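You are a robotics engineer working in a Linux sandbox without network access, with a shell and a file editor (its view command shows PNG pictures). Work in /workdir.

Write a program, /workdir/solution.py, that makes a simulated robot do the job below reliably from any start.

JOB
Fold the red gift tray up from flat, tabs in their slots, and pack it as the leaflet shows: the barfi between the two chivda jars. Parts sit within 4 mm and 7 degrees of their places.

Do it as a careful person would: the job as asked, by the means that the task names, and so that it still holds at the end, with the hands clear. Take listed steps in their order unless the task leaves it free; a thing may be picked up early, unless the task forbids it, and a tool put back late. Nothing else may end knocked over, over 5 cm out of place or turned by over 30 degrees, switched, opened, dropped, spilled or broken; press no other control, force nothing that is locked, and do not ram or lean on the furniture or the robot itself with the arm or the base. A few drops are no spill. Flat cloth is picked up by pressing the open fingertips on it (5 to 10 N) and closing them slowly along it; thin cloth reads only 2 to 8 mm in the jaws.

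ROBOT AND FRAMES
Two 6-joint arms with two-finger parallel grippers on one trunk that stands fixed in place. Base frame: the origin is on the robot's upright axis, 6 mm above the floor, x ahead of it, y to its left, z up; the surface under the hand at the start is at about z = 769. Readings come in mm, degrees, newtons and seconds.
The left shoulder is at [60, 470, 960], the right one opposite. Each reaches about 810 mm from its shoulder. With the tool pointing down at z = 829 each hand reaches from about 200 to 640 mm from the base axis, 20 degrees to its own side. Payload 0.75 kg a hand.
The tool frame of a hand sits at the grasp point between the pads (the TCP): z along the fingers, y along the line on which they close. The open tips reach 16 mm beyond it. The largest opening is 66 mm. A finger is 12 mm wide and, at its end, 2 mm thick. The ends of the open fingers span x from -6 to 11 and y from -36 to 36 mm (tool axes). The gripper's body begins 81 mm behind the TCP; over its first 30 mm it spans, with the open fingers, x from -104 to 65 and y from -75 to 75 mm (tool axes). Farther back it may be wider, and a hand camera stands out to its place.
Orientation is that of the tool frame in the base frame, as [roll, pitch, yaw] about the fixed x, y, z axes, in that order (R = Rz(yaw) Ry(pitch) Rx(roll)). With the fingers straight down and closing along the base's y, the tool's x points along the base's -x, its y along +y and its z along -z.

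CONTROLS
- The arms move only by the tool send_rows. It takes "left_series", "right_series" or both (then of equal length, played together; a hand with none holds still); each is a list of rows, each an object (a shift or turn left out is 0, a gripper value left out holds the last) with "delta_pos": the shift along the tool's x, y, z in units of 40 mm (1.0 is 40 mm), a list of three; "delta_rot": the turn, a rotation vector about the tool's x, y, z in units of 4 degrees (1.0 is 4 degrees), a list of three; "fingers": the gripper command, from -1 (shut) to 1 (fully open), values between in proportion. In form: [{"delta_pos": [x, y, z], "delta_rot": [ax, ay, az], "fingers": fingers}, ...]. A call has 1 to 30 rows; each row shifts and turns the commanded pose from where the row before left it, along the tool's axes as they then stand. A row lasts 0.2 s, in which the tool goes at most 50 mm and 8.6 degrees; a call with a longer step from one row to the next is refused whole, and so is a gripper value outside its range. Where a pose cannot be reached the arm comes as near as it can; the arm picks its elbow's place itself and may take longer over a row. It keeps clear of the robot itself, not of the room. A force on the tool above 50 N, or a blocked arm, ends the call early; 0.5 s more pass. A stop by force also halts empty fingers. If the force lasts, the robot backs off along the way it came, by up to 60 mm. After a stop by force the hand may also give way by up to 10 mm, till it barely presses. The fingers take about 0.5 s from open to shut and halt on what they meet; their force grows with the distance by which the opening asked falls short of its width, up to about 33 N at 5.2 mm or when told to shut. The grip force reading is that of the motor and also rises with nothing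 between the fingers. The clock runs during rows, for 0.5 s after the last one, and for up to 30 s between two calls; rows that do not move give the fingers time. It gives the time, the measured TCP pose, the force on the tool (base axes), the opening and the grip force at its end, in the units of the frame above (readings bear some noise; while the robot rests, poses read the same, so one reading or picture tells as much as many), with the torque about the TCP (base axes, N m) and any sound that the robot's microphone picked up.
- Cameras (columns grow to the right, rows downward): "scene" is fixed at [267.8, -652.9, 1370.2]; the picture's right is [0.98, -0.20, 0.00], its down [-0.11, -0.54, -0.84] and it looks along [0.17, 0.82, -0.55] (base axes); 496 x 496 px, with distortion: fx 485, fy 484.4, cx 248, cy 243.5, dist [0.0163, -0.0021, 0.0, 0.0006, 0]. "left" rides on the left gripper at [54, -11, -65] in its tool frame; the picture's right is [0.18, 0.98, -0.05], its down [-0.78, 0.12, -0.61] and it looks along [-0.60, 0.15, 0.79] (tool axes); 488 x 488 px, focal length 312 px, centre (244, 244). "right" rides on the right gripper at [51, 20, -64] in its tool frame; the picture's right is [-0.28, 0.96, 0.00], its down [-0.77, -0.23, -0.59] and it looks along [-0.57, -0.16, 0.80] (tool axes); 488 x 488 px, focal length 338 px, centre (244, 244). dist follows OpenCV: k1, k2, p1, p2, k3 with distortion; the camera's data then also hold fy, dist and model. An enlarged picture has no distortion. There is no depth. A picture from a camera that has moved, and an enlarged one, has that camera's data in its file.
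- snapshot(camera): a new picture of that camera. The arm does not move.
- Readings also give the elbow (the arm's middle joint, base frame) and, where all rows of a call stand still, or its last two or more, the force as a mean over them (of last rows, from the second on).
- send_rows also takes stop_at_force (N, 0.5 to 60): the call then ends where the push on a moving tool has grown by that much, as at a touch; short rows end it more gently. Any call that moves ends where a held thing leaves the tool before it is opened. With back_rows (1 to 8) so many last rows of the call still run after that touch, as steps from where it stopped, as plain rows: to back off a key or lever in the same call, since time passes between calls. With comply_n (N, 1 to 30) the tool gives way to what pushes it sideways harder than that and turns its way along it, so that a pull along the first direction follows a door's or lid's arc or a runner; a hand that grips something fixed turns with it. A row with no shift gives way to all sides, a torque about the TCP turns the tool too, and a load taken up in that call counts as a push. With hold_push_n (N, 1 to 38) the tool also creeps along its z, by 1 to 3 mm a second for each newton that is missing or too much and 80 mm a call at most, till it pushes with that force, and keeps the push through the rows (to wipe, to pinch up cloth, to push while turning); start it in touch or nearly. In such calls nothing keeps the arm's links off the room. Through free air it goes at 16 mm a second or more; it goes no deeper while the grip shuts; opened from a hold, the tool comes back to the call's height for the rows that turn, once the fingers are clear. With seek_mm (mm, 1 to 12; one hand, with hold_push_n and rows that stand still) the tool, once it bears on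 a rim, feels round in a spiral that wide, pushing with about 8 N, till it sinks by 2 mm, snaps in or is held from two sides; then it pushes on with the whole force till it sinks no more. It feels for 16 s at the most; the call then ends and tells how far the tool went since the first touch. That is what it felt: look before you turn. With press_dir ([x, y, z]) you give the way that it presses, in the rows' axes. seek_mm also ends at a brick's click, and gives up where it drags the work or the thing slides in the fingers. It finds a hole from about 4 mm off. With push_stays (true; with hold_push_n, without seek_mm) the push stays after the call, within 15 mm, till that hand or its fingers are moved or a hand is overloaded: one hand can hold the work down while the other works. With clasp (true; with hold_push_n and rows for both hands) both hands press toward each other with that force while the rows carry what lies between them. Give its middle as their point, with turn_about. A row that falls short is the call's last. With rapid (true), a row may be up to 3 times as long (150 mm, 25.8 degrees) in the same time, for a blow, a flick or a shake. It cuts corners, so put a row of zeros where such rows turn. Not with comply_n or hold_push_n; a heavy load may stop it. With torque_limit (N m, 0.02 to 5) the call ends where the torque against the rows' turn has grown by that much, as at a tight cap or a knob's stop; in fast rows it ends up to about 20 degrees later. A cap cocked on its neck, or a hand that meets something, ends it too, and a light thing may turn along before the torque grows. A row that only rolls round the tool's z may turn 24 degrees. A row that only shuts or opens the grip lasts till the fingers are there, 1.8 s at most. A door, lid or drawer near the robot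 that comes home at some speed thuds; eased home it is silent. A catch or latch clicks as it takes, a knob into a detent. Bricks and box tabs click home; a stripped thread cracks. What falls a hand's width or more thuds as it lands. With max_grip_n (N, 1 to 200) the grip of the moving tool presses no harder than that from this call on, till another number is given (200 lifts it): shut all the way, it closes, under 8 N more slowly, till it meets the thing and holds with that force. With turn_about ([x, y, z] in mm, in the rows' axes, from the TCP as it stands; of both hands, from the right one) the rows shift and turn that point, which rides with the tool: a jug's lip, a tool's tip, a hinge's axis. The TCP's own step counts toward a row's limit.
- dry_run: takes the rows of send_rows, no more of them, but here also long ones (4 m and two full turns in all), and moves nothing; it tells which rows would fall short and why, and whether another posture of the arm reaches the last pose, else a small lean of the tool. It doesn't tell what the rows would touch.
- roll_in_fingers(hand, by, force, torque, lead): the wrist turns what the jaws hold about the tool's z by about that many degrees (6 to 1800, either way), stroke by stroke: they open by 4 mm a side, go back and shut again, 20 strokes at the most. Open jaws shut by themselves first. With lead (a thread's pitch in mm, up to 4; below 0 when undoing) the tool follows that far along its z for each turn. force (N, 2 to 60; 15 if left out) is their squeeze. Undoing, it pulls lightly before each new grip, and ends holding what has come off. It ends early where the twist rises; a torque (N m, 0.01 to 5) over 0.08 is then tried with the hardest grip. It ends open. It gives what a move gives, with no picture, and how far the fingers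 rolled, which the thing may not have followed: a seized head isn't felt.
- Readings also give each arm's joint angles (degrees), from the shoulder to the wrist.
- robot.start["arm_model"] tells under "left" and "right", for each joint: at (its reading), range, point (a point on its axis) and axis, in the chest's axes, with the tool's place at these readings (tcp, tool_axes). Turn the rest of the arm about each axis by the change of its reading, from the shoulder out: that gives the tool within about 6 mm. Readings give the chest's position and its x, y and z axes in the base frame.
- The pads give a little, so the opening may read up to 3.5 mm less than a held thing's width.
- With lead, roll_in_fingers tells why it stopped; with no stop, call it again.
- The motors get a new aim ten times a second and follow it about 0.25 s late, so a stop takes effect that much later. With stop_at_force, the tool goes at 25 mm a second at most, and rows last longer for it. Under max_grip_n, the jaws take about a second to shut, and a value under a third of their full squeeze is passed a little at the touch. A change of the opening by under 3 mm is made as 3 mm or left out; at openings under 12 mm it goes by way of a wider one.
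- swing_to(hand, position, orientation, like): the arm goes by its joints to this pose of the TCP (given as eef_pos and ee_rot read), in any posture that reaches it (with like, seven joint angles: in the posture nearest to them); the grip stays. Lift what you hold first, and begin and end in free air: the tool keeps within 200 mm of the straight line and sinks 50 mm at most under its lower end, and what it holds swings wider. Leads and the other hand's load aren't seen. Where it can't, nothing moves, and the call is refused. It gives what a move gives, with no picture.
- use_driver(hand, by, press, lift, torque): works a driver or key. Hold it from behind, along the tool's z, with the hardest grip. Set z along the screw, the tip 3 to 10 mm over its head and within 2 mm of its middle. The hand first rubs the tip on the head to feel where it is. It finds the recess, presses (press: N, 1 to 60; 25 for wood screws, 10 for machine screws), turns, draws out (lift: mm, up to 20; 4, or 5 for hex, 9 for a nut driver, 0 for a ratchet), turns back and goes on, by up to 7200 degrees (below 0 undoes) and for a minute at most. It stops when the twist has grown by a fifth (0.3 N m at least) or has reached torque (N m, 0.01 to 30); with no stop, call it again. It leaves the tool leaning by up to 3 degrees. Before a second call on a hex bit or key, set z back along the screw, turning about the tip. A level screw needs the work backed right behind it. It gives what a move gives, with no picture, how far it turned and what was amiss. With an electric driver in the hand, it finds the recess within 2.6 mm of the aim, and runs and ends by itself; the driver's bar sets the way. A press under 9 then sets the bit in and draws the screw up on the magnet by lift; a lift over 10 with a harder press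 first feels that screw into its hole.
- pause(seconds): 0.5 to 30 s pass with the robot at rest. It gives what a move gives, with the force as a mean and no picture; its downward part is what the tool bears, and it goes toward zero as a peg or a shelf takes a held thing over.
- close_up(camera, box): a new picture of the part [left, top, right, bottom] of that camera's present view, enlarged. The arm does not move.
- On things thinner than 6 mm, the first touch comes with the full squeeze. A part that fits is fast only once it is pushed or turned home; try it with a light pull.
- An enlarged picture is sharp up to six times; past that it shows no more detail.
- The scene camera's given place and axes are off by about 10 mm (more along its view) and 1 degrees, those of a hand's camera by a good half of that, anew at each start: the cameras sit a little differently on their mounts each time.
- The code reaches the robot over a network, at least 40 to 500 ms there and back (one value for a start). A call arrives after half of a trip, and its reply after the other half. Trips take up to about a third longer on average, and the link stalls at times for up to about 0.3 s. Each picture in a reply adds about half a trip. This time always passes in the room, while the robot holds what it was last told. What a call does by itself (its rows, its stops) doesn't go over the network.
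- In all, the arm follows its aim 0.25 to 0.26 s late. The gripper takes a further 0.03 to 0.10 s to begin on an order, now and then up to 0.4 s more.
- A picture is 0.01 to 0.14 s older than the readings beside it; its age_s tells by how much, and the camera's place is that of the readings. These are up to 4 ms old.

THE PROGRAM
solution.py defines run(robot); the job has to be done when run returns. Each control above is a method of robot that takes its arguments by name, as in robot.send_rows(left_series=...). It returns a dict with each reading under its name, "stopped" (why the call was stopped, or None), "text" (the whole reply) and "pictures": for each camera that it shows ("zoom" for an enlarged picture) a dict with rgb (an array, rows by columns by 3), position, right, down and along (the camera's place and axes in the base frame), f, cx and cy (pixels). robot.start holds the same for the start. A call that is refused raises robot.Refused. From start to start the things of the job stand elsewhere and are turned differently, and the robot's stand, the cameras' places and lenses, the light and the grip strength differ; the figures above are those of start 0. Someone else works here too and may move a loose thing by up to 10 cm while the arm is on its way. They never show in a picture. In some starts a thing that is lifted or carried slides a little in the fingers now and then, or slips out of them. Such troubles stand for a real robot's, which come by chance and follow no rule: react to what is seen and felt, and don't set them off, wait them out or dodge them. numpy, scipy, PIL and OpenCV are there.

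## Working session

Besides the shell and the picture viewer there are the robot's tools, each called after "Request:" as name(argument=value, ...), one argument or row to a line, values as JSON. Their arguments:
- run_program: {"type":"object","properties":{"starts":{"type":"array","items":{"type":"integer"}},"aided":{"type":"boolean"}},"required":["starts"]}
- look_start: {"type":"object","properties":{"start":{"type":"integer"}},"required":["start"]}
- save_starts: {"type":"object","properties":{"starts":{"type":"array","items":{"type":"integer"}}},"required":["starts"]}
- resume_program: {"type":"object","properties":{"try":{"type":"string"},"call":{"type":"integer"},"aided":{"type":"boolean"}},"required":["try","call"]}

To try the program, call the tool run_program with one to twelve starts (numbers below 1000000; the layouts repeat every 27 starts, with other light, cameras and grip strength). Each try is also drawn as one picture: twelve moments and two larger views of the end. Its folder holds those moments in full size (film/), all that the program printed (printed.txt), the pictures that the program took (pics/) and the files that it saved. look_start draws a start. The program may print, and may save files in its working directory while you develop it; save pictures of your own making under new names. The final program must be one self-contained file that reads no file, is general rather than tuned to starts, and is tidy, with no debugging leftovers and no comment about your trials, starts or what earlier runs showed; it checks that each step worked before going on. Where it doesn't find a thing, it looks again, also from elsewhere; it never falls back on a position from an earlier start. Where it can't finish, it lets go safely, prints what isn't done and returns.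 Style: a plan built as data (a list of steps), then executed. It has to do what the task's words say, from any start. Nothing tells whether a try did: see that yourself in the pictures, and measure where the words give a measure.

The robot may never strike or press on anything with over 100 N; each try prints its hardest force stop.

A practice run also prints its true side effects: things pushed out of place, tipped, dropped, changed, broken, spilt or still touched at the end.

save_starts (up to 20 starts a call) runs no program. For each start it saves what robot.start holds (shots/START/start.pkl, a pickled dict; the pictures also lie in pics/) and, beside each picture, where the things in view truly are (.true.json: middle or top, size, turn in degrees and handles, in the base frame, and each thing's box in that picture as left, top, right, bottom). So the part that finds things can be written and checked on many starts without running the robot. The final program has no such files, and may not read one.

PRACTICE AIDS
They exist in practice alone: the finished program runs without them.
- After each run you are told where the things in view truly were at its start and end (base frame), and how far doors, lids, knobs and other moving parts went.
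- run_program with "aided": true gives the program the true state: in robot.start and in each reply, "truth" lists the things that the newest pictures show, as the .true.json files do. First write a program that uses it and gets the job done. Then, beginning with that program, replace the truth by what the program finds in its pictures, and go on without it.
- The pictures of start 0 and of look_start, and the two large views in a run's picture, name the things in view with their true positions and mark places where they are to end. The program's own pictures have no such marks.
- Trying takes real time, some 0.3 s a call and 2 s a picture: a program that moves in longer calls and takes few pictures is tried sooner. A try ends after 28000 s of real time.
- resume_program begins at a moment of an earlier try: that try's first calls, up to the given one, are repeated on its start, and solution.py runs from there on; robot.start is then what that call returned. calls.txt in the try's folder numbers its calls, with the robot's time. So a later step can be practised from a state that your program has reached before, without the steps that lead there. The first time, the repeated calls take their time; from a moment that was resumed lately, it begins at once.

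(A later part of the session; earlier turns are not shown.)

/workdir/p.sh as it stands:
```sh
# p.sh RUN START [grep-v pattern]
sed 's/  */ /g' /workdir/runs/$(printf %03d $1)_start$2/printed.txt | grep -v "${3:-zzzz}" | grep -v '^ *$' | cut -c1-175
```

```bash
cd /workdir; for s in 0 25 3; do sh p.sh 37 $s 'tips\|glance\|PASS\|^left\|^right'; done
```

```text
#32 t48 cal at 477 208 120 | 0 0 0 0 0 0 0 0 0 0 0 0 | ex 0.00 || err 0.0 0.0 0.0 -0.0 | 0 0 0 0 0 0 0 0 0 0 0 0
#43 t68 look l at 477 209 120 | -4 2 1 0 1 0 0 0 0 0 0 0 | ex 0.99 || err 0.5 0.8 0.0 0.6 | 0 1 0 0 0 0 0 0 0 0 0 0
#54 t87 look l at 476 208 122 | -3 25 1 -1 1 -1 0 0 1 0 0 0 | ex 0.99 || err 0.3 0.7 0.0 -0.2 | 0 22 1 1 0 0 0 0 0 0 0 0
#65 t108 look l at 472 206 123 | -2 40 2 0 0 0 0 0 1 -1 0 2 | ex 0.99 || err 0.4 0.1 0.0 -0.3 | 0 42 1 1 0 0 0 0 0 0 0 0
#76 t130 look l at 471 205 123 | -3 63 2 0 0 0 0 0 1 0 0 1 | ex 0.99 || err -0.3 0.6 0.0 -0.2 | 0 64 1 1 0 0 0 0 0 0 0 0
#87 t151 look l at 471 205 122 | 21 62 1 0 0 0 0 0 1 0 0 1 | ex 0.99 || err 0.6 0.9 0.0 -0.3 | 19 64 0 1 0 0 0 0 0 0 0 0
#98 t173 look l at 472 206 122 | 36 62 0 0 0 0 1 0 0 0 0 0 | ex 0.99 || err 0.3 0.8 0.0 0.5 | 35 64 0 1 0 0 0 0 0 0 0 0
#109 t195 look l at 472 207 122 | 56 62 0 0 0 0 1 0 0 0 0 1 | ex 0.99 || err 0.2 0.4 0.0 0.5 | 56 64 0 1 0 0 0 0 0 0 0 0
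#121 t220 look l at 476 210 123 | 78 62 -5 0 0 0 0 0 1 0 0 1 | ex 0.99 || err 0.2 0.8 0.0 -0.1 | 77 64 -4 1 -4 0 0 0 0 0 0 0
#133 t244 look l at 473 209 123 | 95 51 -6 -4 0 -1 0 0 0 0 0 1 | ex 0.78 || err 1.5 8.1 0.0 -0.2 | 82 63 -9 1 -9 0 0 0 0 0 0 0
#145 t269 look l at 475 210 123 | 65 80 -8 -9 0 -9 1 0 1 0 0 1 | ex 0.99 || err 0.3 0.3 0.0 -0.1 | 64 81 -8 -8 -8 -8 0 0 0 0 0 0
#157 t292 look l at 471 209 122 | 65 82 -8 -10 0 -10 0 0 1 -1 0 2 | ex 0.98 || err -0.2 1.0 0.0 0.0 | 65 82 -8 -10 -8 -10 0 0 0 0 0 0
#169 t315 look l at 465 208 121 | 65 84 -8 -11 0 -10 0 0 1 -1 0 2 | ex 0.98 || err 0.4 -0.1 0.0 0.4 | 65 84 -8 -10 -8 -10 0 0 0 0 0 0
#180 t335 look l at 465 208 121 | 65 84 -9 -11 0 -10 0 0 14 -1 0 3 | ex 0.98 || err 0.5 -0.0 0.0 0.5 | 65 84 -8 -10 -8 -10 0 0 12 0 0 0
#28 t41 cal at 398 218 106 | 0 0 0 0 0 0 0 0 0 0 0 0 | ex 0.00 || err 0.0 0.0 0.0 0.0 | 0 0 0 0 0 0 0 0 0 0 0 0
#39 t61 look l at 397 219 107 | -2 22 0 1 0 -1 0 0 0 0 0 0 | ex 0.99 || err -0.2 0.7 0.0 -0.0 | 0 20 1 1 0 0 0 0 0 0 0 0
#50 t82 look l at 394 217 108 | -2 35 0 2 0 0 0 0 0 -1 0 1 | ex 0.99 || err 0.1 -0.0 0.0 -0.5 | 0 37 1 1 0 0 0 0 0 0 0 0
#61 t105 look l at 391 218 108 | -2 56 0 1 0 0 0 0 0 -1 0 1 | ex 0.99 || err 0.7 0.4 0.0 -0.5 | 0 57 1 1 0 0 0 0 0 0 0 0
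#72 t128 look l at 393 217 107 | 20 56 1 1 0 0 0 0 1 0 0 1 | ex 0.99 || err 0.5 0.4 0.0 -0.8 | 20 57 0 1 0 0 0 0 0 0 0 0
#83 t150 look l at 395 218 107 | 36 56 0 2 0 0 0 0 1 0 0 0 | ex 0.99 || err -0.3 -0.1 0.0 -0.2 | 37 56 0 1 0 0 0 0 0 0 0 0
#94 t174 look l at 395 219 107 | 59 56 0 1 0 0 0 0 1 -1 0 1 | ex 0.99 || err -0.1 0.7 0.0 -0.3 | 59 56 0 1 0 0 0 0 0 0 0 0
#106 t201 look l at 400 222 106 | 78 55 -6 1 0 0 0 0 1 0 0 1 | ex 0.98 || err 0.4 0.4 0.0 -0.8 | 78 56 -5 1 -6 0 0 0 0 0 0 0
#118 t226 look l at 398 222 106 | 91 47 -7 1 0 -2 2 0 -3 0 0 -2 | ex 0.79 || err -1.0 5.1 0.0 -0.8 | 83 56 -15 1 -15 0 0 0 0 0 0 0
 STOPPED stopped in row 9 (left hand): the held thing left the tool; the commanded pose is now the measured one
#129 t250 look l at 398 219 106 | 68 77 -11 -3 0 -3 0 0 0 0 0 0 | ex 0.98 || err 0.1 0.3 0.0 -0.0 | 68 77 -10 -2 -10 -2 0 0 0 0 0 0
#141 t276 look l at 395 219 106 | 68 80 -11 -8 0 -8 0 0 0 0 0 1 | ex 0.98 || err 0.1 0.4 0.0 -0.3 | 68 80 -11 -8 -11 -8 0 0 0 0 0 0
#153 t300 look l at 388 219 106 | 68 83 -11 -10 0 -10 0 0 0 0 0 1 | ex 0.98 || err 0.0 0.4 0.0 -0.6 | 68 84 -11 -10 -11 -10 0 0 0 0 0 0
#164 t320 look l at 391 219 107 | 68 84 -11 -10 0 -10 -1 0 14 -1 0 2 | ex 0.98 || err 0.6 0.3 0.0 -0.5 | 68 84 -11 -10 -11 -10 0 0 12 0 0 0
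#30 t45 cal at 369 205 100 | 0 0 0 0 0 0 0 0 0 0 0 0 | ex 0.00 || err -0.0 0.0 0.0 -0.0 | 0 0 0 0 0 0 0 0 0 0 0 0
#41 t65 look l at 370 205 100 | -1 6 1 0 0 0 0 0 1 0 0 0 | ex 0.99 || err 0.2 0.5 0.0 -0.3 | 0 5 1 0 0 0 0 0 0 0 0 0
#52 t86 look l at 371 205 100 | -1 29 1 0 0 0 0 0 1 0 0 0 | ex 0.11 || err 49.6 -68.5 -159.0 -55.3 | 0 23 1 -14 1 0 2 0 0 0 0 0
FAIL Trouble('the tray is not as expected') [('trial', 980), ('pinch_up', 888), ('survey', 781), ('look', 942), ('look', 772)]
```

```bash
cd /workdir && ls && wc -l src/*.py exp/*.py && cat src/a_geom.py src/b_arm.py
```

```text
exp
last.sh
lib.py
mk.sh
mont.py
old
p.sh
pics
res.py
runs
shots
solution.py
src
start0
summ.py
t1.py
t2.py
t3.py
t4.py
t5.py
t6.py
t7.py
v1.py
  154 src/a_geom.py
  185 src/b_arm.py
  136 src/c_see.py
  170 src/d_tray.py
   77 src/dev.py
  145 src/e_cell.py
  106 src/f_fold.py
    1 src/model.py
   13 exp/e1.py
    8 exp/e2.py
   11 exp/e3.py
 1006 total
import contextlib
import math

import cv2
import numpy as np
from scipy.ndimage import map_coordinates
from scipy.optimize import least_squares
from scipy.spatial.transform import Rotation

X, Y, Z = np.eye(3)
SIDE = {"left": 1.0, "right": -1.0}


def unit(v):
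    v = np.asarray(v, float)
    return v / np.linalg.norm(v)


def rotvec(v):
    return cv2.Rodrigues(np.asarray(v, float))[0]


def turn(axis, degrees):
    return rotvec(unit(axis) * math.radians(degrees))


def log_rot(R):
    return Rotation.from_matrix(R).as_rotvec()


def pose(R=None, p=(0, 0, 0)):
    T = np.eye(4)
    if R is not None:
        T[:3, :3] = R
    T[:3, 3] = p
    return T


def inv(T):
    return pose(T[:3, :3].T, -T[:3, :3].T @ T[:3, 3])


def apply(T, points):
    return np.asarray(points, float) @ T[:3, :3].T + T[:3, 3]


def about(point, axis, degrees):
    R = turn(axis, degrees)
    return pose(R, np.asarray(point, float) - R @ point)


def facing(z, y):
    """Tool axes with the fingers along z, closing as nearly as can be along y."""
    z = unit(z)
    x = unit(np.cross(y, z))
    return np.column_stack([x, np.cross(z, x), z])


def gap(A, B):
    """Distance and angle between two poses."""
    return np.linalg.norm(A[:3, 3] - B[:3, 3]), math.degrees(np.linalg.norm(log_rot(A[:3, :3].T @ B[:3, :3])))


def blend(A, B, t):
    return pose(A[:3, :3] @ rotvec(t * log_rot(A[:3, :3].T @ B[:3, :3])), A[:3, 3] + t * (B[:3, 3] - A[:3, 3]))


def small(x):
    """The pose made of a shift in mm and a rotation vector in degrees."""
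    return pose(rotvec(np.radians(x[3:6])), x[:3])


def level(x, y, z, yaw):
    return pose(turn(Z, yaw), (x, y, z))


def heading(v):
    return math.degrees(math.atan2(v[1], v[0]))


def ray(degrees):
    return np.array([math.cos(math.radians(degrees)), math.sin(math.radians(degrees))])


def span(start, end, step):
    """Even steps from start to end, without the start."""
    return np.linspace(start, end, int(abs(end - start) / step) + 2)[1:]


def raised(T, by):
    return pose(None, by * Z) @ T


def at_tip(R, point, finger=0, width=0.0):
    """The tool pose that puts the tip of one finger (-1 or 1; 0 is midway) at a point."""
    return pose(R, np.asarray(point, float) - R @ (3, finger * width / 2, 16))


class Chain:
    """Kinematics of one arm, from the model that the robot gives."""

    def __init__(self, start, hand):
        m = start["arm_model"][hand]
        used = [i for i, a in enumerate(m["axis"]) if np.any(a)]
        chest = np.array(start["chest position"])
        self.used = used
        self.at = np.array(m["at"])[used]
        self.range = np.array(m["range"])[used]
        self.points = np.array(m["point"])[used] + chest
        self.axes = np.array(m["axis"])[used]
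        self.home = pose(Rotation.from_matrix(np.array(m["tool_axes"]).T).as_matrix(), m["tcp"] + chest)
        self.shoulder = self.points[1]
        self.sign = np.sign(self.axes[0][2])
        upper = self.points[2] - self.shoulder
        self.upper = np.linalg.norm(upper)
        self.crook = math.acos(upper[2] / self.upper) * np.sign(np.cross(Z, upper) @ self.axes[1]) - math.radians(self.at[1])
        self.fore = np.linalg.norm(self.points[4] - self.points[2])
        self.hand = np.linalg.norm(self.home[:3, 3] - self.points[4])

    def forward(self, q):
        """The tool's pose, and the joints' points and axes, at the joint angles q."""
        T, points, axes = np.eye(4), [], []
        for p, a, d in zip(self.points, self.axes, np.asarray(q) - self.at):
            points.append(apply(T, p))
            axes.append(T[:3, :3] @ a)
            T = T @ about(p, a, d)
        return T @ self.home, np.array(points), np.array(axes)

    def stretch(self, T):
        return np.linalg.norm(T[:3, 3] - self.hand * T[:3, 2] - self.shoulder) / (self.upper + self.fore)

    def solve(self, T):
        """Joint angles for a pose, elbow up and wrist unflipped; None where it is too far."""
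        w = T[:3, 3] - self.hand * T[:3, 2] - self.shoulder
        d = np.linalg.norm(w)
        if not 120 < d < self.upper + self.fore - 1:
            return None
        waist = math.atan2(w[1], w[0])
        line = math.acos(w[2] / d)
        upper = line - math.acos((self.upper ** 2 + d * d - self.fore ** 2) / (2 * self.upper * d))
        fore = line + math.acos((self.fore ** 2 + d * d - self.upper ** 2) / (2 * self.fore * d))
        R = (rotvec(Z * waist) @ rotvec(Y * fore)).T @ T[:3, :3]
        s = self.sign
        flip = 1.0 if R[0, 2] > 0 or R[2, 2] < 0.85 else -1.0
        return np.degrees([s * waist, upper - self.crook, fore - upper + self.crook, s * math.atan2(flip * R[1, 2], flip * R[0, 2]),
                           flip * math.acos(np.clip(R[2, 2], -1, 1)), s * math.atan2(flip * R[2, 1], -flip * R[2, 0])])

    def loads(self, q):
        """The torques of the arm's own weight on its joints, and those of one newton at the tool."""
        T, points, axes = self.forward(q)
        weight = np.zeros(6)
        for p, kg, n in ((points[1:3].mean(0), 0.8, 2), (points[[2, 4]].mean(0), 0.95, 3), (apply(T, [-15, 0, -120]), 0.85, 6)):
            weight[:n] += kg * 9.81e-3 * (np.cross(p - points, -Z) * axes).sum(1)[:n]
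        return weight, np.cross(axes, T[:3, 3] - points) / 1000


# ---------------------------------------------------------------- the arms

OPEN = 66.0
PLATE_EDGE = 200.0  # how far ahead the plate reaches on which the arms stand
GIVE = np.array([0.7, 0.18, 0.2, 2.0, 0.8, 5.0])  # degrees that each joint yields to one N m
# A joint rests off its command by: its load, a constant, its friction, and friction that grows with the load.
LAG = np.array([[0, 0, 0.3, 0], [0.14, 0, 0.25, 0.065], [0.15, 0, 0.55, 0], [1.3, 0, 0.25, 0], [0, 0, 0.3, 0], [5, 0, 0.45, 0]])
LAG_DOUBT = np.array([[0.01, 0.1, 0.3, 0.01], [0.1, 0.1, 0.2, 0.04], [0.1, 0.1, 0.3, 0.04], [0.6, 0.1, 0.3, 0.2], [0.5, 0.1, 0.3, 0.2], [2, 0.1, 0.4, 0.5]])


class Trouble(Exception):
    """A step did not go as it should."""


class Link:
    """Calls the robot, and keeps its newest readings and the count of clicks heard."""

    def __init__(self, robot):
        self.robot, self.last, self.clicks = robot, robot.start, 0

    def call(self, control, **arguments):
        try:
            reply = getattr(self.robot, control)(**arguments)
        except self.robot.Refused as why:
            raise Trouble(f"{control} was refused: {why}") from None
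        if "left_eef_pos" in reply:
            self.last = reply
        self.clicks += str(reply.get("heard")).count("click")
        return reply


class Arm:
    """Moves a hand through true poses: it makes up for the joints' offsets, sag and friction.

    A waypoint is a pose, or a tuple of pose, opening and, if wanted, the force to press with."""

    def __init__(self, link, hand):
        self.link, self.hand, self.chain = link, hand, Chain(link.last, hand)
        self.given_mount = inv(self.read()) @ camera_pose(link.last["pictures"][hand])
        self.errors = np.zeros(15)  # of the six joints, the camera's place and turn, and the place of the arm's foot
        self.lag, self.rests = LAG.copy(), []
        self.sent = self.aim = self.read()
        self.way, self.push, self.bias = np.zeros(6), np.zeros(3), np.zeros(3)
        self.width = self.opening()

    def reading(self, name):
        return self.link.last[f"{self.hand}_{name}"]

    def read(self):
        return pose(Rotation.from_euler("xyz", self.reading("ee_rot"), degrees=True).as_matrix(), self.reading("eef_pos"))

    def joints(self):
        return np.array(self.reading("joint angles"))[self.chain.used]

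    def opening(self):
        return self.reading("grip_width")

    def true(self, read, q, errors):
        return pose(None, errors[12:15]) @ self.chain.forward(q + errors[:6])[0] @ inv(self.chain.forward(q)[0]) @ read

    def now(self):
        return self.true(self.read(), self.joints(), self.errors)

    def mount(self):
        return self.given_mount @ small(self.errors[6:12])

    def tip(self, finger=0):
        return apply(self.now(), (3, finger * self.opening() / 2, 16))

    def solve(self, T):
        """The true joint angles for a true pose, or None."""
        q = self.chain.solve(pose(None, -self.errors[12:]) @ T)
        return q if q is not None and np.all(q > self.chain.range[:, 0]) and np.all(q < self.chain.range[:, 1]) else None

    def stretch(self, T):
        return self.chain.stretch(pose(None, -self.errors[12:]) @ T)

    def reaches(self, *path, stretch=0.98):
        """Whether the arm can go through these poses with room in every joint."""
        q = [self.solve(T) if self.stretch(T) < stretch else None for T in path]
        if any(k is None for k in q):
            return False
        return np.all(q > self.chain.range[:, 0] + 7) and np.all(q < self.chain.range[:, 1] - 7) and np.all(np.abs(np.diff(q, axis=0)) < 120)

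    def first_reached(self, poses):
        for T in poses:
            if self.reaches(T, stretch=0.96):
                return T
        raise Trouble(f"the {self.hand} hand does not reach there")

    def balls(self, T, width):
        """Centres and radii of balls that cover the hand and the arm with the tool at T."""
        hand = [(1, s * (width / 2 + 0.22 * d), 16 - d, 7 + 0.2 * d) for s in (-1, 1) for d in (4, 12, 21, 31, 43, 57, 73)]
        hand += [(0, y, -100, 30) for y in (-52, 0, 52)] + [(0, 0, z, 42) for z in (-135, -175, -215)]
        hand = np.array(hand + [(-78, 0, -105, 35), (-45, 0, -130, 25), (*self.given_mount[:3, 3], 15)])
        centres, radii, q = apply(T, hand[:, :3]), hand[:, 3], self.solve(T)
        if q is None:
            return centres, radii
        p = self.chain.forward(q)[1] + self.errors[12:]
        return np.vstack([centres, np.linspace(p[1], p[2], 7), np.linspace(p[2], p[4], 7)]), np.r_[radii, np.full(14, 50)]

    def leaning(self, point, lean, roll=0.0, aside=0.0):
        """Tool axes with the fingers down, tipped away from the shoulder by lean and to its left by aside."""
        return turn(Z, heading(point - self.chain.shoulder)) @ turn(X, aside) @ turn(Y, -lean) @ facing(-Z, Y) @ turn(Z, roll)

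    def _terms(self, weight):
        return np.column_stack([weight, np.ones(6), -self.way, -self.way * np.abs(weight)])

    def _command(self, q, push):
        weight, lever = self.chain.loads(q)
        return q - self.errors[:6] - (self.lag * self._terms(weight)).sum(1) + GIVE * (lever @ push)

    def _solve(self, T):
        q = self.solve(pose(None, self.bias) @ T)
        if q is None:
            raise Trouble(f"the {self.hand} hand does not reach there")
        return q

    def _learn(self, command, moved):
        """Refit the lag of the joints with where they have now come to rest in free air."""
        self.rests.append((self._terms(self.chain.loads(command)[0]) * moved[:, None], self.joints() - command))
        for j in range(6):
            A, b = np.array([r[0][j] for r in self.rests]), np.array([r[1][j] for r in self.rests])
            self.lag[j] = LAG[j] + np.linalg.solve(A.T @ A + np.diag((0.1 / LAG_DOUBT[j]) ** 2), A.T @ np.clip(b - A @ LAG[j], -2, 2))

    def swing(self, T):
        """Go to a pose by the joints, through free air."""
        self.bias, self.push = np.zeros(3), np.zeros(3)
        q = self._solve(T)
        change = q - self.joints() - self.errors[:6]
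        self.way = np.sign(change)
        command = self._command(q, self.push)
        S = self.chain.forward(command)[0]
        reply = self.link.call("swing_to", hand=self.hand, position=S[:3, 3].tolist(), like=np.insert(command, 2, 0).tolist(),
                               orientation=Rotation.from_matrix(S[:3, :3]).as_euler("xyz", degrees=True).tolist())
        self.sent, self.aim = S, T
        self._check(reply)
        self._learn(command, np.abs(change) > 2)

    def go(self, *path, step=20.0, swivel=6.0, wait=0, grip=None):
        """Go straight through waypoints, by at most step mm and swivel degrees a row; grip limits the squeeze."""
        rows, sent, aim, width, push = [], self.sent, self.aim, self.width, self.push
        last = self.solve(pose(None, self.bias) @ aim)
        for point in path:
            T, w, F = (*point, np.zeros(3))[:3] if isinstance(point, tuple) else (point, width, np.zeros(3))
            for t in span(0, 1, 1 / max(1e-3, *np.divide(gap(aim, T), (step, swivel)))):
                q = self._solve(blend(aim, T, t))
                if last is not None:
                    self.way = np.clip(self.way + (q - last) / 0.15, -1, 1)
                last, first, S = q, sent, self.chain.forward(self._command(q, push + t * (F - push)))[0]
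                for part in span(0, 1, 1 / max(1e-3, *np.divide(gap(first, S), (48, 8.3)))):
                    D = inv(sent) @ blend(first, S, part)
                    sent = blend(first, S, part)
                    rows.append({"delta_pos": (D[:3, 3] / 40).tolist(), "delta_rot": (np.degrees(log_rot(D[:3, :3])) / 4).tolist(),
                                 "fingers": float(np.clip(2 * (width + t * (w - width)) / OPEN - 1, -1, 1))})
                sent = S
            aim, width, push = T, w, np.asarray(F, float)
        self.sent, self.aim, self.width, self.push = sent, aim, width, push
        rows += [{}] * wait
        for i in range(0, len(rows), 30):
            self._check(self.link.call("send_rows", **{self.hand + "_series": rows[i:i + 30]}, **({"max_grip_n": grip} if grip else {})))

    def _check(self, reply):
        """After a stop or a shortfall the robot holds the pose that it has got to."""
        why = reply.get("stopped") or next((key for key in reply if "out of reach" in key), None)
        if why:
            self.sent, self.aim, self.width = self.read(), self.now(), self.opening()
            self.bias, self.push = np.zeros(3), np.zeros(3)
            raise Trouble(f"the {self.hand} hand was stopped: {why}")

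    def trim(self):
        """Allow from here on for the error that the hand now has, in free air."""
        self.bias = self.bias + np.clip(self.aim[:3, 3] - self.now()[:3, 3], -6, 6) * (0.8, 0.8, 0.4)

    def grip(self, width, force=None, wait=2):
        self.go((self.aim, width, self.push), wait=wait, grip=force)

    def rise(self, height):
        """Lift the fingertips to this height, drawing the hand in where its reach ends."""
        T = raised(self.aim, max(0.0, height - self.tip()[2]))
        while self.stretch(T) > 0.98:
            T = pose(None, 5 * unit((self.chain.shoulder - T[:3, 3]) * (1, 1, 0))) @ T
        self.go(T, step=15)
```

```bash
cd /workdir && cat src/c_see.py src/d_tray.py
```

```text
# ---------------------------------------------------------------- pictures

def camera_pose(picture):
    axes = np.column_stack([picture["right"], picture["down"], picture["along"]])
    return pose(Rotation.from_matrix(axes).as_matrix(), picture["position"])


def tint(rgb, colour):
    """How strongly each pixel has this colour, and which pixels have it."""
    r, g, b = cv2.split(cv2.GaussianBlur(rgb.astype(np.float32), (0, 0), 0.8))
    if colour == "red":
        strength = (r - g) / (r + g + 20)
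        return strength, (strength > 0.2) & (b < 0.8 * r) & (g - b < 0.6 * (r - g))
    if colour == "purple":
        strength = (b - g) / (b + g + 20)
        return strength, (strength > 0.16) & (b > r) & (r > 0.9 * g)
    strength = (np.minimum(r, g) - b) / (g + b + 20)
    return strength, (strength > 0.27) & (r > 0.95 * g) & (g > 0.62 * r)


class View:
    """A picture without distortion, its camera's true pose, and the pixels that the robot may hide."""

    def __init__(self, picture, camera, balls):
        self.rgb, self.camera = picture["rgb"], camera
        self.f, self.centre = picture["f"], np.array([picture["cx"], picture["cy"]], float)
        self.free = np.ones(self.rgb.shape[:2], np.uint8)
        if picture.get("dist") is not None:
            K = np.array([[self.f, 0, self.centre[0]], [0, picture["fy"], self.centre[1]], [0, 0, 1]])
            square = np.array([K[0], [0, self.f, self.centre[1]], K[2]])
            self.rgb, self.free = (cv2.undistort(a, K, np.array(picture["dist"], float), None, square) for a in (self.rgb, self.free))
        rim = np.array([ray(a) for a in range(0, 360, 30)])
        for c, r in zip(apply(inv(camera), balls[0]), balls[1] + 3):
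            if c[2] > r:
                disc = c + r * rim @ facing(c, Y)[:, :2].T
                cv2.fillConvexPoly(self.free, np.int32(np.clip(disc[:, :2] / disc[:, 2:] * self.f + self.centre, -5000, 5000)), 0)

    def project(self, points):
        c = apply(inv(self.camera), points)
        return c[..., :2] / np.maximum(c[..., 2:], 20) * self.f + self.centre

    def on_plane(self, pixels, z):
        d = np.column_stack([(pixels - self.centre) / self.f, np.ones(len(pixels))]) @ self.camera[:3, :3].T
        return self.camera[:3, 3] + d * ((z - self.camera[2, 3]) / np.minimum(d[:, 2:], -0.05))

    def patches(self, colour):
        """The patches of one colour, holes filled, the largest first."""
        self.strength, mask = tint(self.rgb, colour)
        mask = cv2.morphologyEx(np.uint8(mask), cv2.MORPH_OPEN, np.ones((2, 2)))
        mask = cv2.morphologyEx(mask, cv2.MORPH_CLOSE, np.ones((7, 7)))
        outlines = sorted(cv2.findContours(mask, cv2.RETR_EXTERNAL, cv2.CHAIN_APPROX_NONE)[0], key=cv2.contourArea, reverse=True)
        return [cv2.drawContours(np.zeros_like(mask), [c], 0, 1, -1) for c in outlines[:12] if cv2.contourArea(c) > 40]

    def take(self, mask):
        """Take this mask as the thing to be fitted, and find its border to a part of a pixel."""
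        self.coarse = cv2.resize(mask * 255, None, fx=0.5, fy=0.5, interpolation=cv2.INTER_AREA) > 127
        self.counts = self.free[::2, ::2][:self.coarse.shape[0], :self.coarse.shape[1]] > 0
        usable = cv2.erode(self.free, np.ones((9, 9)), borderValue=0)
        p = np.vstack([np.zeros((0, 2), int)] + [c[::3, 0] for c in cv2.findContours(mask, cv2.RETR_EXTERNAL, cv2.CHAIN_APPROX_NONE)[0]])
        p = p[usable[p[:, 1], p[:, 0]] > 0]
        inward = np.dstack(np.gradient(cv2.GaussianBlur(np.float32(mask), (0, 0), 2))[::-1])[p[:, 1], p[:, 0]]
        inward /= np.linalg.norm(inward, axis=1, keepdims=True) + 1e-9
        s = np.arange(-3.5, 3.1, 0.5)
        line = p[:, None] + s[:, None] * inward[:, None]
        rise = np.maximum(np.diff(map_coordinates(self.strength, [line[..., 1], line[..., 0]], order=1), axis=1), 0) ** 2 + 1e-12
        self.border = p + inward * (rise @ (s[1:] - 0.25) / rise.sum(1))[:, None]

    def outlines(self, solids):
        corners = np.split(self.project(np.vstack(solids)), np.cumsum([len(s) for s in solids])[:-1])
        return [c[cv2.convexHull(np.float32(c), returnPoints=False)[:, 0]] for c in corners]

    def drawn(self, solids):
        mask = np.zeros(self.coarse.shape, np.uint8)
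        for outline in self.outlines(solids):
            cv2.fillConvexPoly(mask, np.int32(outline * 8 - 4), 1, shift=4)
        return mask > 0

    def mismatch(self, solids):
        """The area in which these convex solids and the mask differ, as a share of the mask."""
        return np.count_nonzero((self.drawn(solids) != self.coarse) & self.counts) / (np.count_nonzero(self.coarse & self.counts) + 10)

    def misses(self, solids):
        """By how many pixels each point of the border lies outside these convex solids."""
        result = np.full(len(self.border), 1e3)
        for corners in self.outlines(solids):
            normals = (np.roll(corners, -1, 0) - corners)[:, ::-1] * (1, -1)
            normals /= np.linalg.norm(normals, axis=1, keepdims=True) + 1e-12
            result = np.minimum(result, (normals @ self.border.T - (corners * normals).sum(1)[:, None]).max(0))
        return result


def descend(cost, x, steps, rounds=4):
    """Lower a cost one number at a time, in ever smaller steps."""
    x, best = np.array(x, float), cost(x)
    for scale in 0.5 ** np.arange(rounds):
        for _ in range(12):
            before = best
            for i in np.nonzero(steps)[0]:
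                for sign in (1, -1):
                    trial = x.copy()
                    trial[i] += sign * scale * steps[i]
                    value = cost(trial)
                    if value < best:
                        x, best = trial, value
                        break
            if best == before:
                break
    return x, best


def fit(views, shape, doubt, starts=None):
    """The numbers x for which the solids shape(x) match the views, each expected within its doubt of 0.

    Also gives the share of the border that is explained, and the fit's Jacobian."""
    doubt = np.asarray(doubt, float)
    loose = doubt > 0

    def rough(x):
        solids = shape(x)
        return np.mean([v.mismatch(solids) for v in views]) + 0.001 * np.sum(np.log1p((x[loose] / doubt[loose]) ** 2))

    def misses(y):
        x[loose] = y
        solids = shape(x)
        return np.concatenate([v.misses(solids) for v in views])

    def residuals(y, scale):
        e = misses(y) / scale
        return np.r_[e / np.sqrt(1 + e * e / 4), 3 * y / doubt[loose]]

    x = min((descend(rough, s, doubt) for s in starts or [np.zeros(len(doubt))]), key=lambda found: found[1])[0]
    for scale in (2.5, 0.7):
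        result = least_squares(residuals, x[loose], args=(scale,), x_scale=doubt[loose], max_nfev=25, ftol=1e-4)
    return x, np.mean(np.r_[np.abs(misses(result.x)) < 2, np.zeros(3)]), result.jac


# ---------------------------------------------------------------- the tray

# In the tray's own axes x runs along it, toward the end that is being folded, and z is 0 on the table.
CARD = 3.0
HALF_WIDTH, WALL = 69.0, 63.0
EAR_CREASE = 104.9
END_CREASES = (108.3, 171.3, 178.2)
FLAP_END = 239.1


def plate(half):
    """The corners of both faces of a piece of card."""
    return np.array([[(x, y, z) for x, y in half] for z in (0, CARD)], float)


def mirrored(half):
    return plate(half + [(x, -y) for x, y in half])


FLOOR = mirrored([(-108.3, 69), (108.3, 69)])
LONG_WALL = plate([(-104.9, 69), (104.9, 69), (104.9, 131.9), (-104.9, 131.9)])
EAR = plate([(104.9, 129.9), (144.9, 127.2), (169.7, 113.9), (169.7, 76.2), (165.7, 72.2), (104.9, 72.2)])
END = [mirrored([(108.3, 68.7), (113, 70.4), (171.8, 70.4)]), mirrored([(171.3, 66.5), (178.2, 66.3)]),
       mirrored([(178.2, 66.3), (FLAP_END, 63.4)])]
# Places in Tray.angles, by side (the sign of y) and end (the sign of x).
WALLS = {1: 0, -1: 1}
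EARS = {(1, 1): 2, (1, -1): 3, (-1, 1): 4, (-1, -1): 5}
ENDS = {1: [6, 7, 8], -1: [9, 10, 11]}


class Tray:
    """Where the tray lies, and how far each of its creases is folded."""

    def __init__(self, place, angles=None):
        self.place, self.angles = place, np.zeros(12) if angles is None else np.array(angles, float)

    def at(self, x, y, z=0.0):
        return apply(self.place, (x, y, z))

    def bent(self, changes):
        return Tray(self.place, [changes.get(i, angle) for i, angle in enumerate(self.angles)])

    def reversed(self):
        """The same tray, with its axes turned toward the other end."""
        return Tray(self.place @ level(0, 0, 0, 180), self.angles[[1, 0, 5, 4, 3, 2, 9, 10, 11, 6, 7, 8]])

    def parts(self):
        """Each piece of card, with the pose that takes it from the flat blank to where it is."""
        yield self.place, FLOOR
        for side, i in WALLS.items():
            wall = about((0, HALF_WIDTH, CARD / 2), X, self.angles[i])
            yield self.place @ np.diag([1, side, 1, 1]) @ wall, LONG_WALL
            for end in ENDS:
                yield self.place @ np.diag([end, side, 1, 1]) @ wall @ about((EAR_CREASE, 0, CARD / 2), -Y, self.angles[EARS[end, side]]), EAR
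        for end, creases in ENDS.items():
            T = self.place @ np.diag([end, 1, 1, 1])
            for x, i, faces in zip(END_CREASES, creases, END):
                T = T @ about((x, 0, CARD / 2), -Y, self.angles[i])
                yield T, faces

    def solids(self, eye):
        """What looks red from the eye: the near face of each piece, and of the outer end walls their edges too."""
        return [apply(T, np.vstack(faces) if faces is END[0] else faces[int((eye - T[:3, 3]) @ T[:3, 2] > 0)]) for T, faces in self.parts()]

    def corners(self):
        return np.vstack([apply(T, np.vstack(faces)) for T, faces in self.parts()])


def take_red(view, tray):
    """Take the red patches of a view that can belong to the tray, and not the leaflet's drawings."""
    patches = view.patches("red")
    if not patches:
        raise Trouble("the tray is not in view")
    expected = np.zeros_like(patches[0])
    for outline in view.outlines(tray.solids(view.camera[:3, 3])):
        cv2.fillConvexPoly(expected, np.int32(outline), 1)
    view.take(sum(p for p in patches if p.sum() > 0.4 * patches[0].sum() or (p & expected).sum() > 0.8 * p.sum()))


def sight_blank(view, place, shift, tilt):
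    """The flat blank's pose as this view has it, in all six numbers, and the weights of their errors."""
    take_red(view, Tray(place))
    middle = view.on_plane(2 * np.argwhere(view.coarse).mean(0)[None, ::-1], place[2, 3])[0]
    pivot = inv(place) @ pose(place[:3, :3], middle)

    def moved(x):
        return place @ pivot @ small(x) @ inv(pivot)

    x, explained, jacobian = fit([view], lambda x: Tray(moved(x)).solids(view.camera[:3, 3]), [shift] * 3 + [tilt] * 3)
    spread = 4 * np.linalg.inv(jacobian.T @ jacobian) + np.diag([0.3, 0.3, 0.4, 0.08, 0.08, 0.08]) ** 2
    return moved(x), pivot, np.linalg.cholesky(np.linalg.inv(spread)).T, explained


def sight_tray(view, guesses, shift=8.0, bend=12.0):
    """The tray as this view has it, found from the best of some guesses, and the share of its border that is explained."""
    first = guesses[0]
    take_red(view, first)

    def moved(x):
        return Tray(first.place @ small(x), first.angles + x[6:])

    starts = [np.r_[D[:3, 3], np.degrees(log_rot(D[:3, :3])), g.angles - first.angles] for g in guesses for D in [inv(first.place) @ g.place]]
    doubt = np.r_[shift, shift, 1, 0.3, 0.3, shift / 2, bend * np.array([1] * 6 + [0.6, 0.15, 0.6] * 2)]
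    x, explained, _ = fit([view], lambda x: moved(x).solids(view.camera[:3, 3]), doubt, starts)
    seen = moved(x)
    return Tray(level(*seen.place[:2, 3], first.place[2, 3], heading(seen.place[:3, 0])), seen.angles), explained


def guess_blank(view):
    """A first pose of the blank, from the size and the long axis of the largest red patch."""
    patches = view.patches("red")
    if not patches:
        raise Trouble("no red tray is in view")
    pixels = cv2.findContours(patches[0], cv2.RETR_EXTERNAL, cv2.CHAIN_APPROX_NONE)[0][0][:, 0]
    eye, z = view.camera[2, 3], view.camera[2, 3] - 700
    area = sum(cv2.contourArea(cv2.convexHull(np.float32(s[:, :2]))) for s in Tray(np.eye(4)).solids(Z))
    z = eye - (eye - z) * math.sqrt(area / cv2.contourArea(np.float32(view.on_plane(pixels, z)[:, :2])))
    m = cv2.moments(np.float32(view.on_plane(pixels, z)[:, :2]))
    return level(m["m10"] / m["m00"], m["m01"] / m["m00"], z, heading((m["mu20"] - m["mu02"], 2 * m["mu11"])) / 2 % 180)


class TableMap:
    """The bare table round the blank: as far out from it as the views agree on no edge."""

    CELL = 2.0
    HALF = np.array([560.0, 400.0])

    def __init__(self):
        x, y = np.meshgrid(*(np.arange(-h, h, self.CELL) for h in self.HALF))
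        self.grid = np.dstack([x, y, 0 * x])
        self.edges, self.looks = np.zeros(x.shape, np.uint8), np.zeros(x.shape, np.uint8)

    def add(self, view, blank):
        """Count the edges in a view in which the flat blank has this pose."""
        points = apply(blank, self.grid)
        pixels = np.float32(view.project(points))
        flat = np.log(cv2.remap(cv2.GaussianBlur(np.float32(view.rgb), (0, 0), 0.7), pixels, None, cv2.INTER_LINEAR) + 20)
        step = np.hypot(*np.gradient(cv2.GaussianBlur(flat, (0, 0), 0.8), axis=(0, 1))).max(2)
        steep = np.linalg.norm(points - view.camera[:3, 3], axis=2) < 2.4 * (view.camera[2, 3] - blank[2, 3])
        known = cv2.erode(cv2.remap(view.free, pixels, None, cv2.INTER_NEAREST), np.ones((11, 11))) & steep
        self.edges += cv2.dilate(np.uint8(step > 0.03), np.ones((3, 3))) & known
        self.looks += known

    def finish(self, blank):
        self.blank = blank
        covered = np.zeros(self.looks.shape, np.uint8)
        for solid in Tray(np.eye(4)).solids(Z):
            cv2.fillConvexPoly(covered, cv2.convexHull(np.int32((solid[:, :2] + self.HALF) / self.CELL)), 1)
        bare = np.uint8(self.edges < 0.45 * self.looks) | cv2.dilate(covered, np.ones((15, 15)))
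        middle, flags = tuple(self.HALF / self.CELL), cv2.INTER_NEAREST | cv2.WARP_FILL_OUTLIERS
        rays = np.minimum.accumulate(cv2.warpPolar(bare, (700, 1440), middle, 350, flags), axis=1)
        rays = cv2.morphologyEx(rays, cv2.MORPH_OPEN, np.ones((25, 1)))
        bare = cv2.warpPolar(rays, bare.shape[::-1], middle, 350, flags | cv2.WARP_INVERSE_MAP)
        self.bare = self._distances(bare)
        # Card may also pass over the table's front edge, as far as the robot's own plate.
        toward_robot = -blank[0, :2] * 90 / self.CELL
        beyond = cv2.warpAffine(bare, np.column_stack([np.eye(2), toward_robot]), bare.shape[::-1], flags=cv2.INTER_NEAREST)
        self.airy = self._distances(bare | beyond & (apply(blank, self.grid)[..., 0] > PLATE_EDGE))
        self.grid = None

    def _distances(self, mask):
        return np.float16(self.CELL * (cv2.distanceTransform(mask, cv2.DIST_L2, 5) - cv2.distanceTransform(1 - mask, cv2.DIST_L2, 5)))

    def room(self, points, overhang=False):
        """How far the nearest of these points is from the end of the bare table."""
        p = (apply(inv(self.blank), np.atleast_2d(points))[:, :2] + self.HALF) / self.CELL
        p = np.int32(np.clip(p, 0, np.array(self.bare.shape[::-1]) - 1))
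        return float((self.airy if overhang else self.bare)[p[:, 1], p[:, 0]].min())
```

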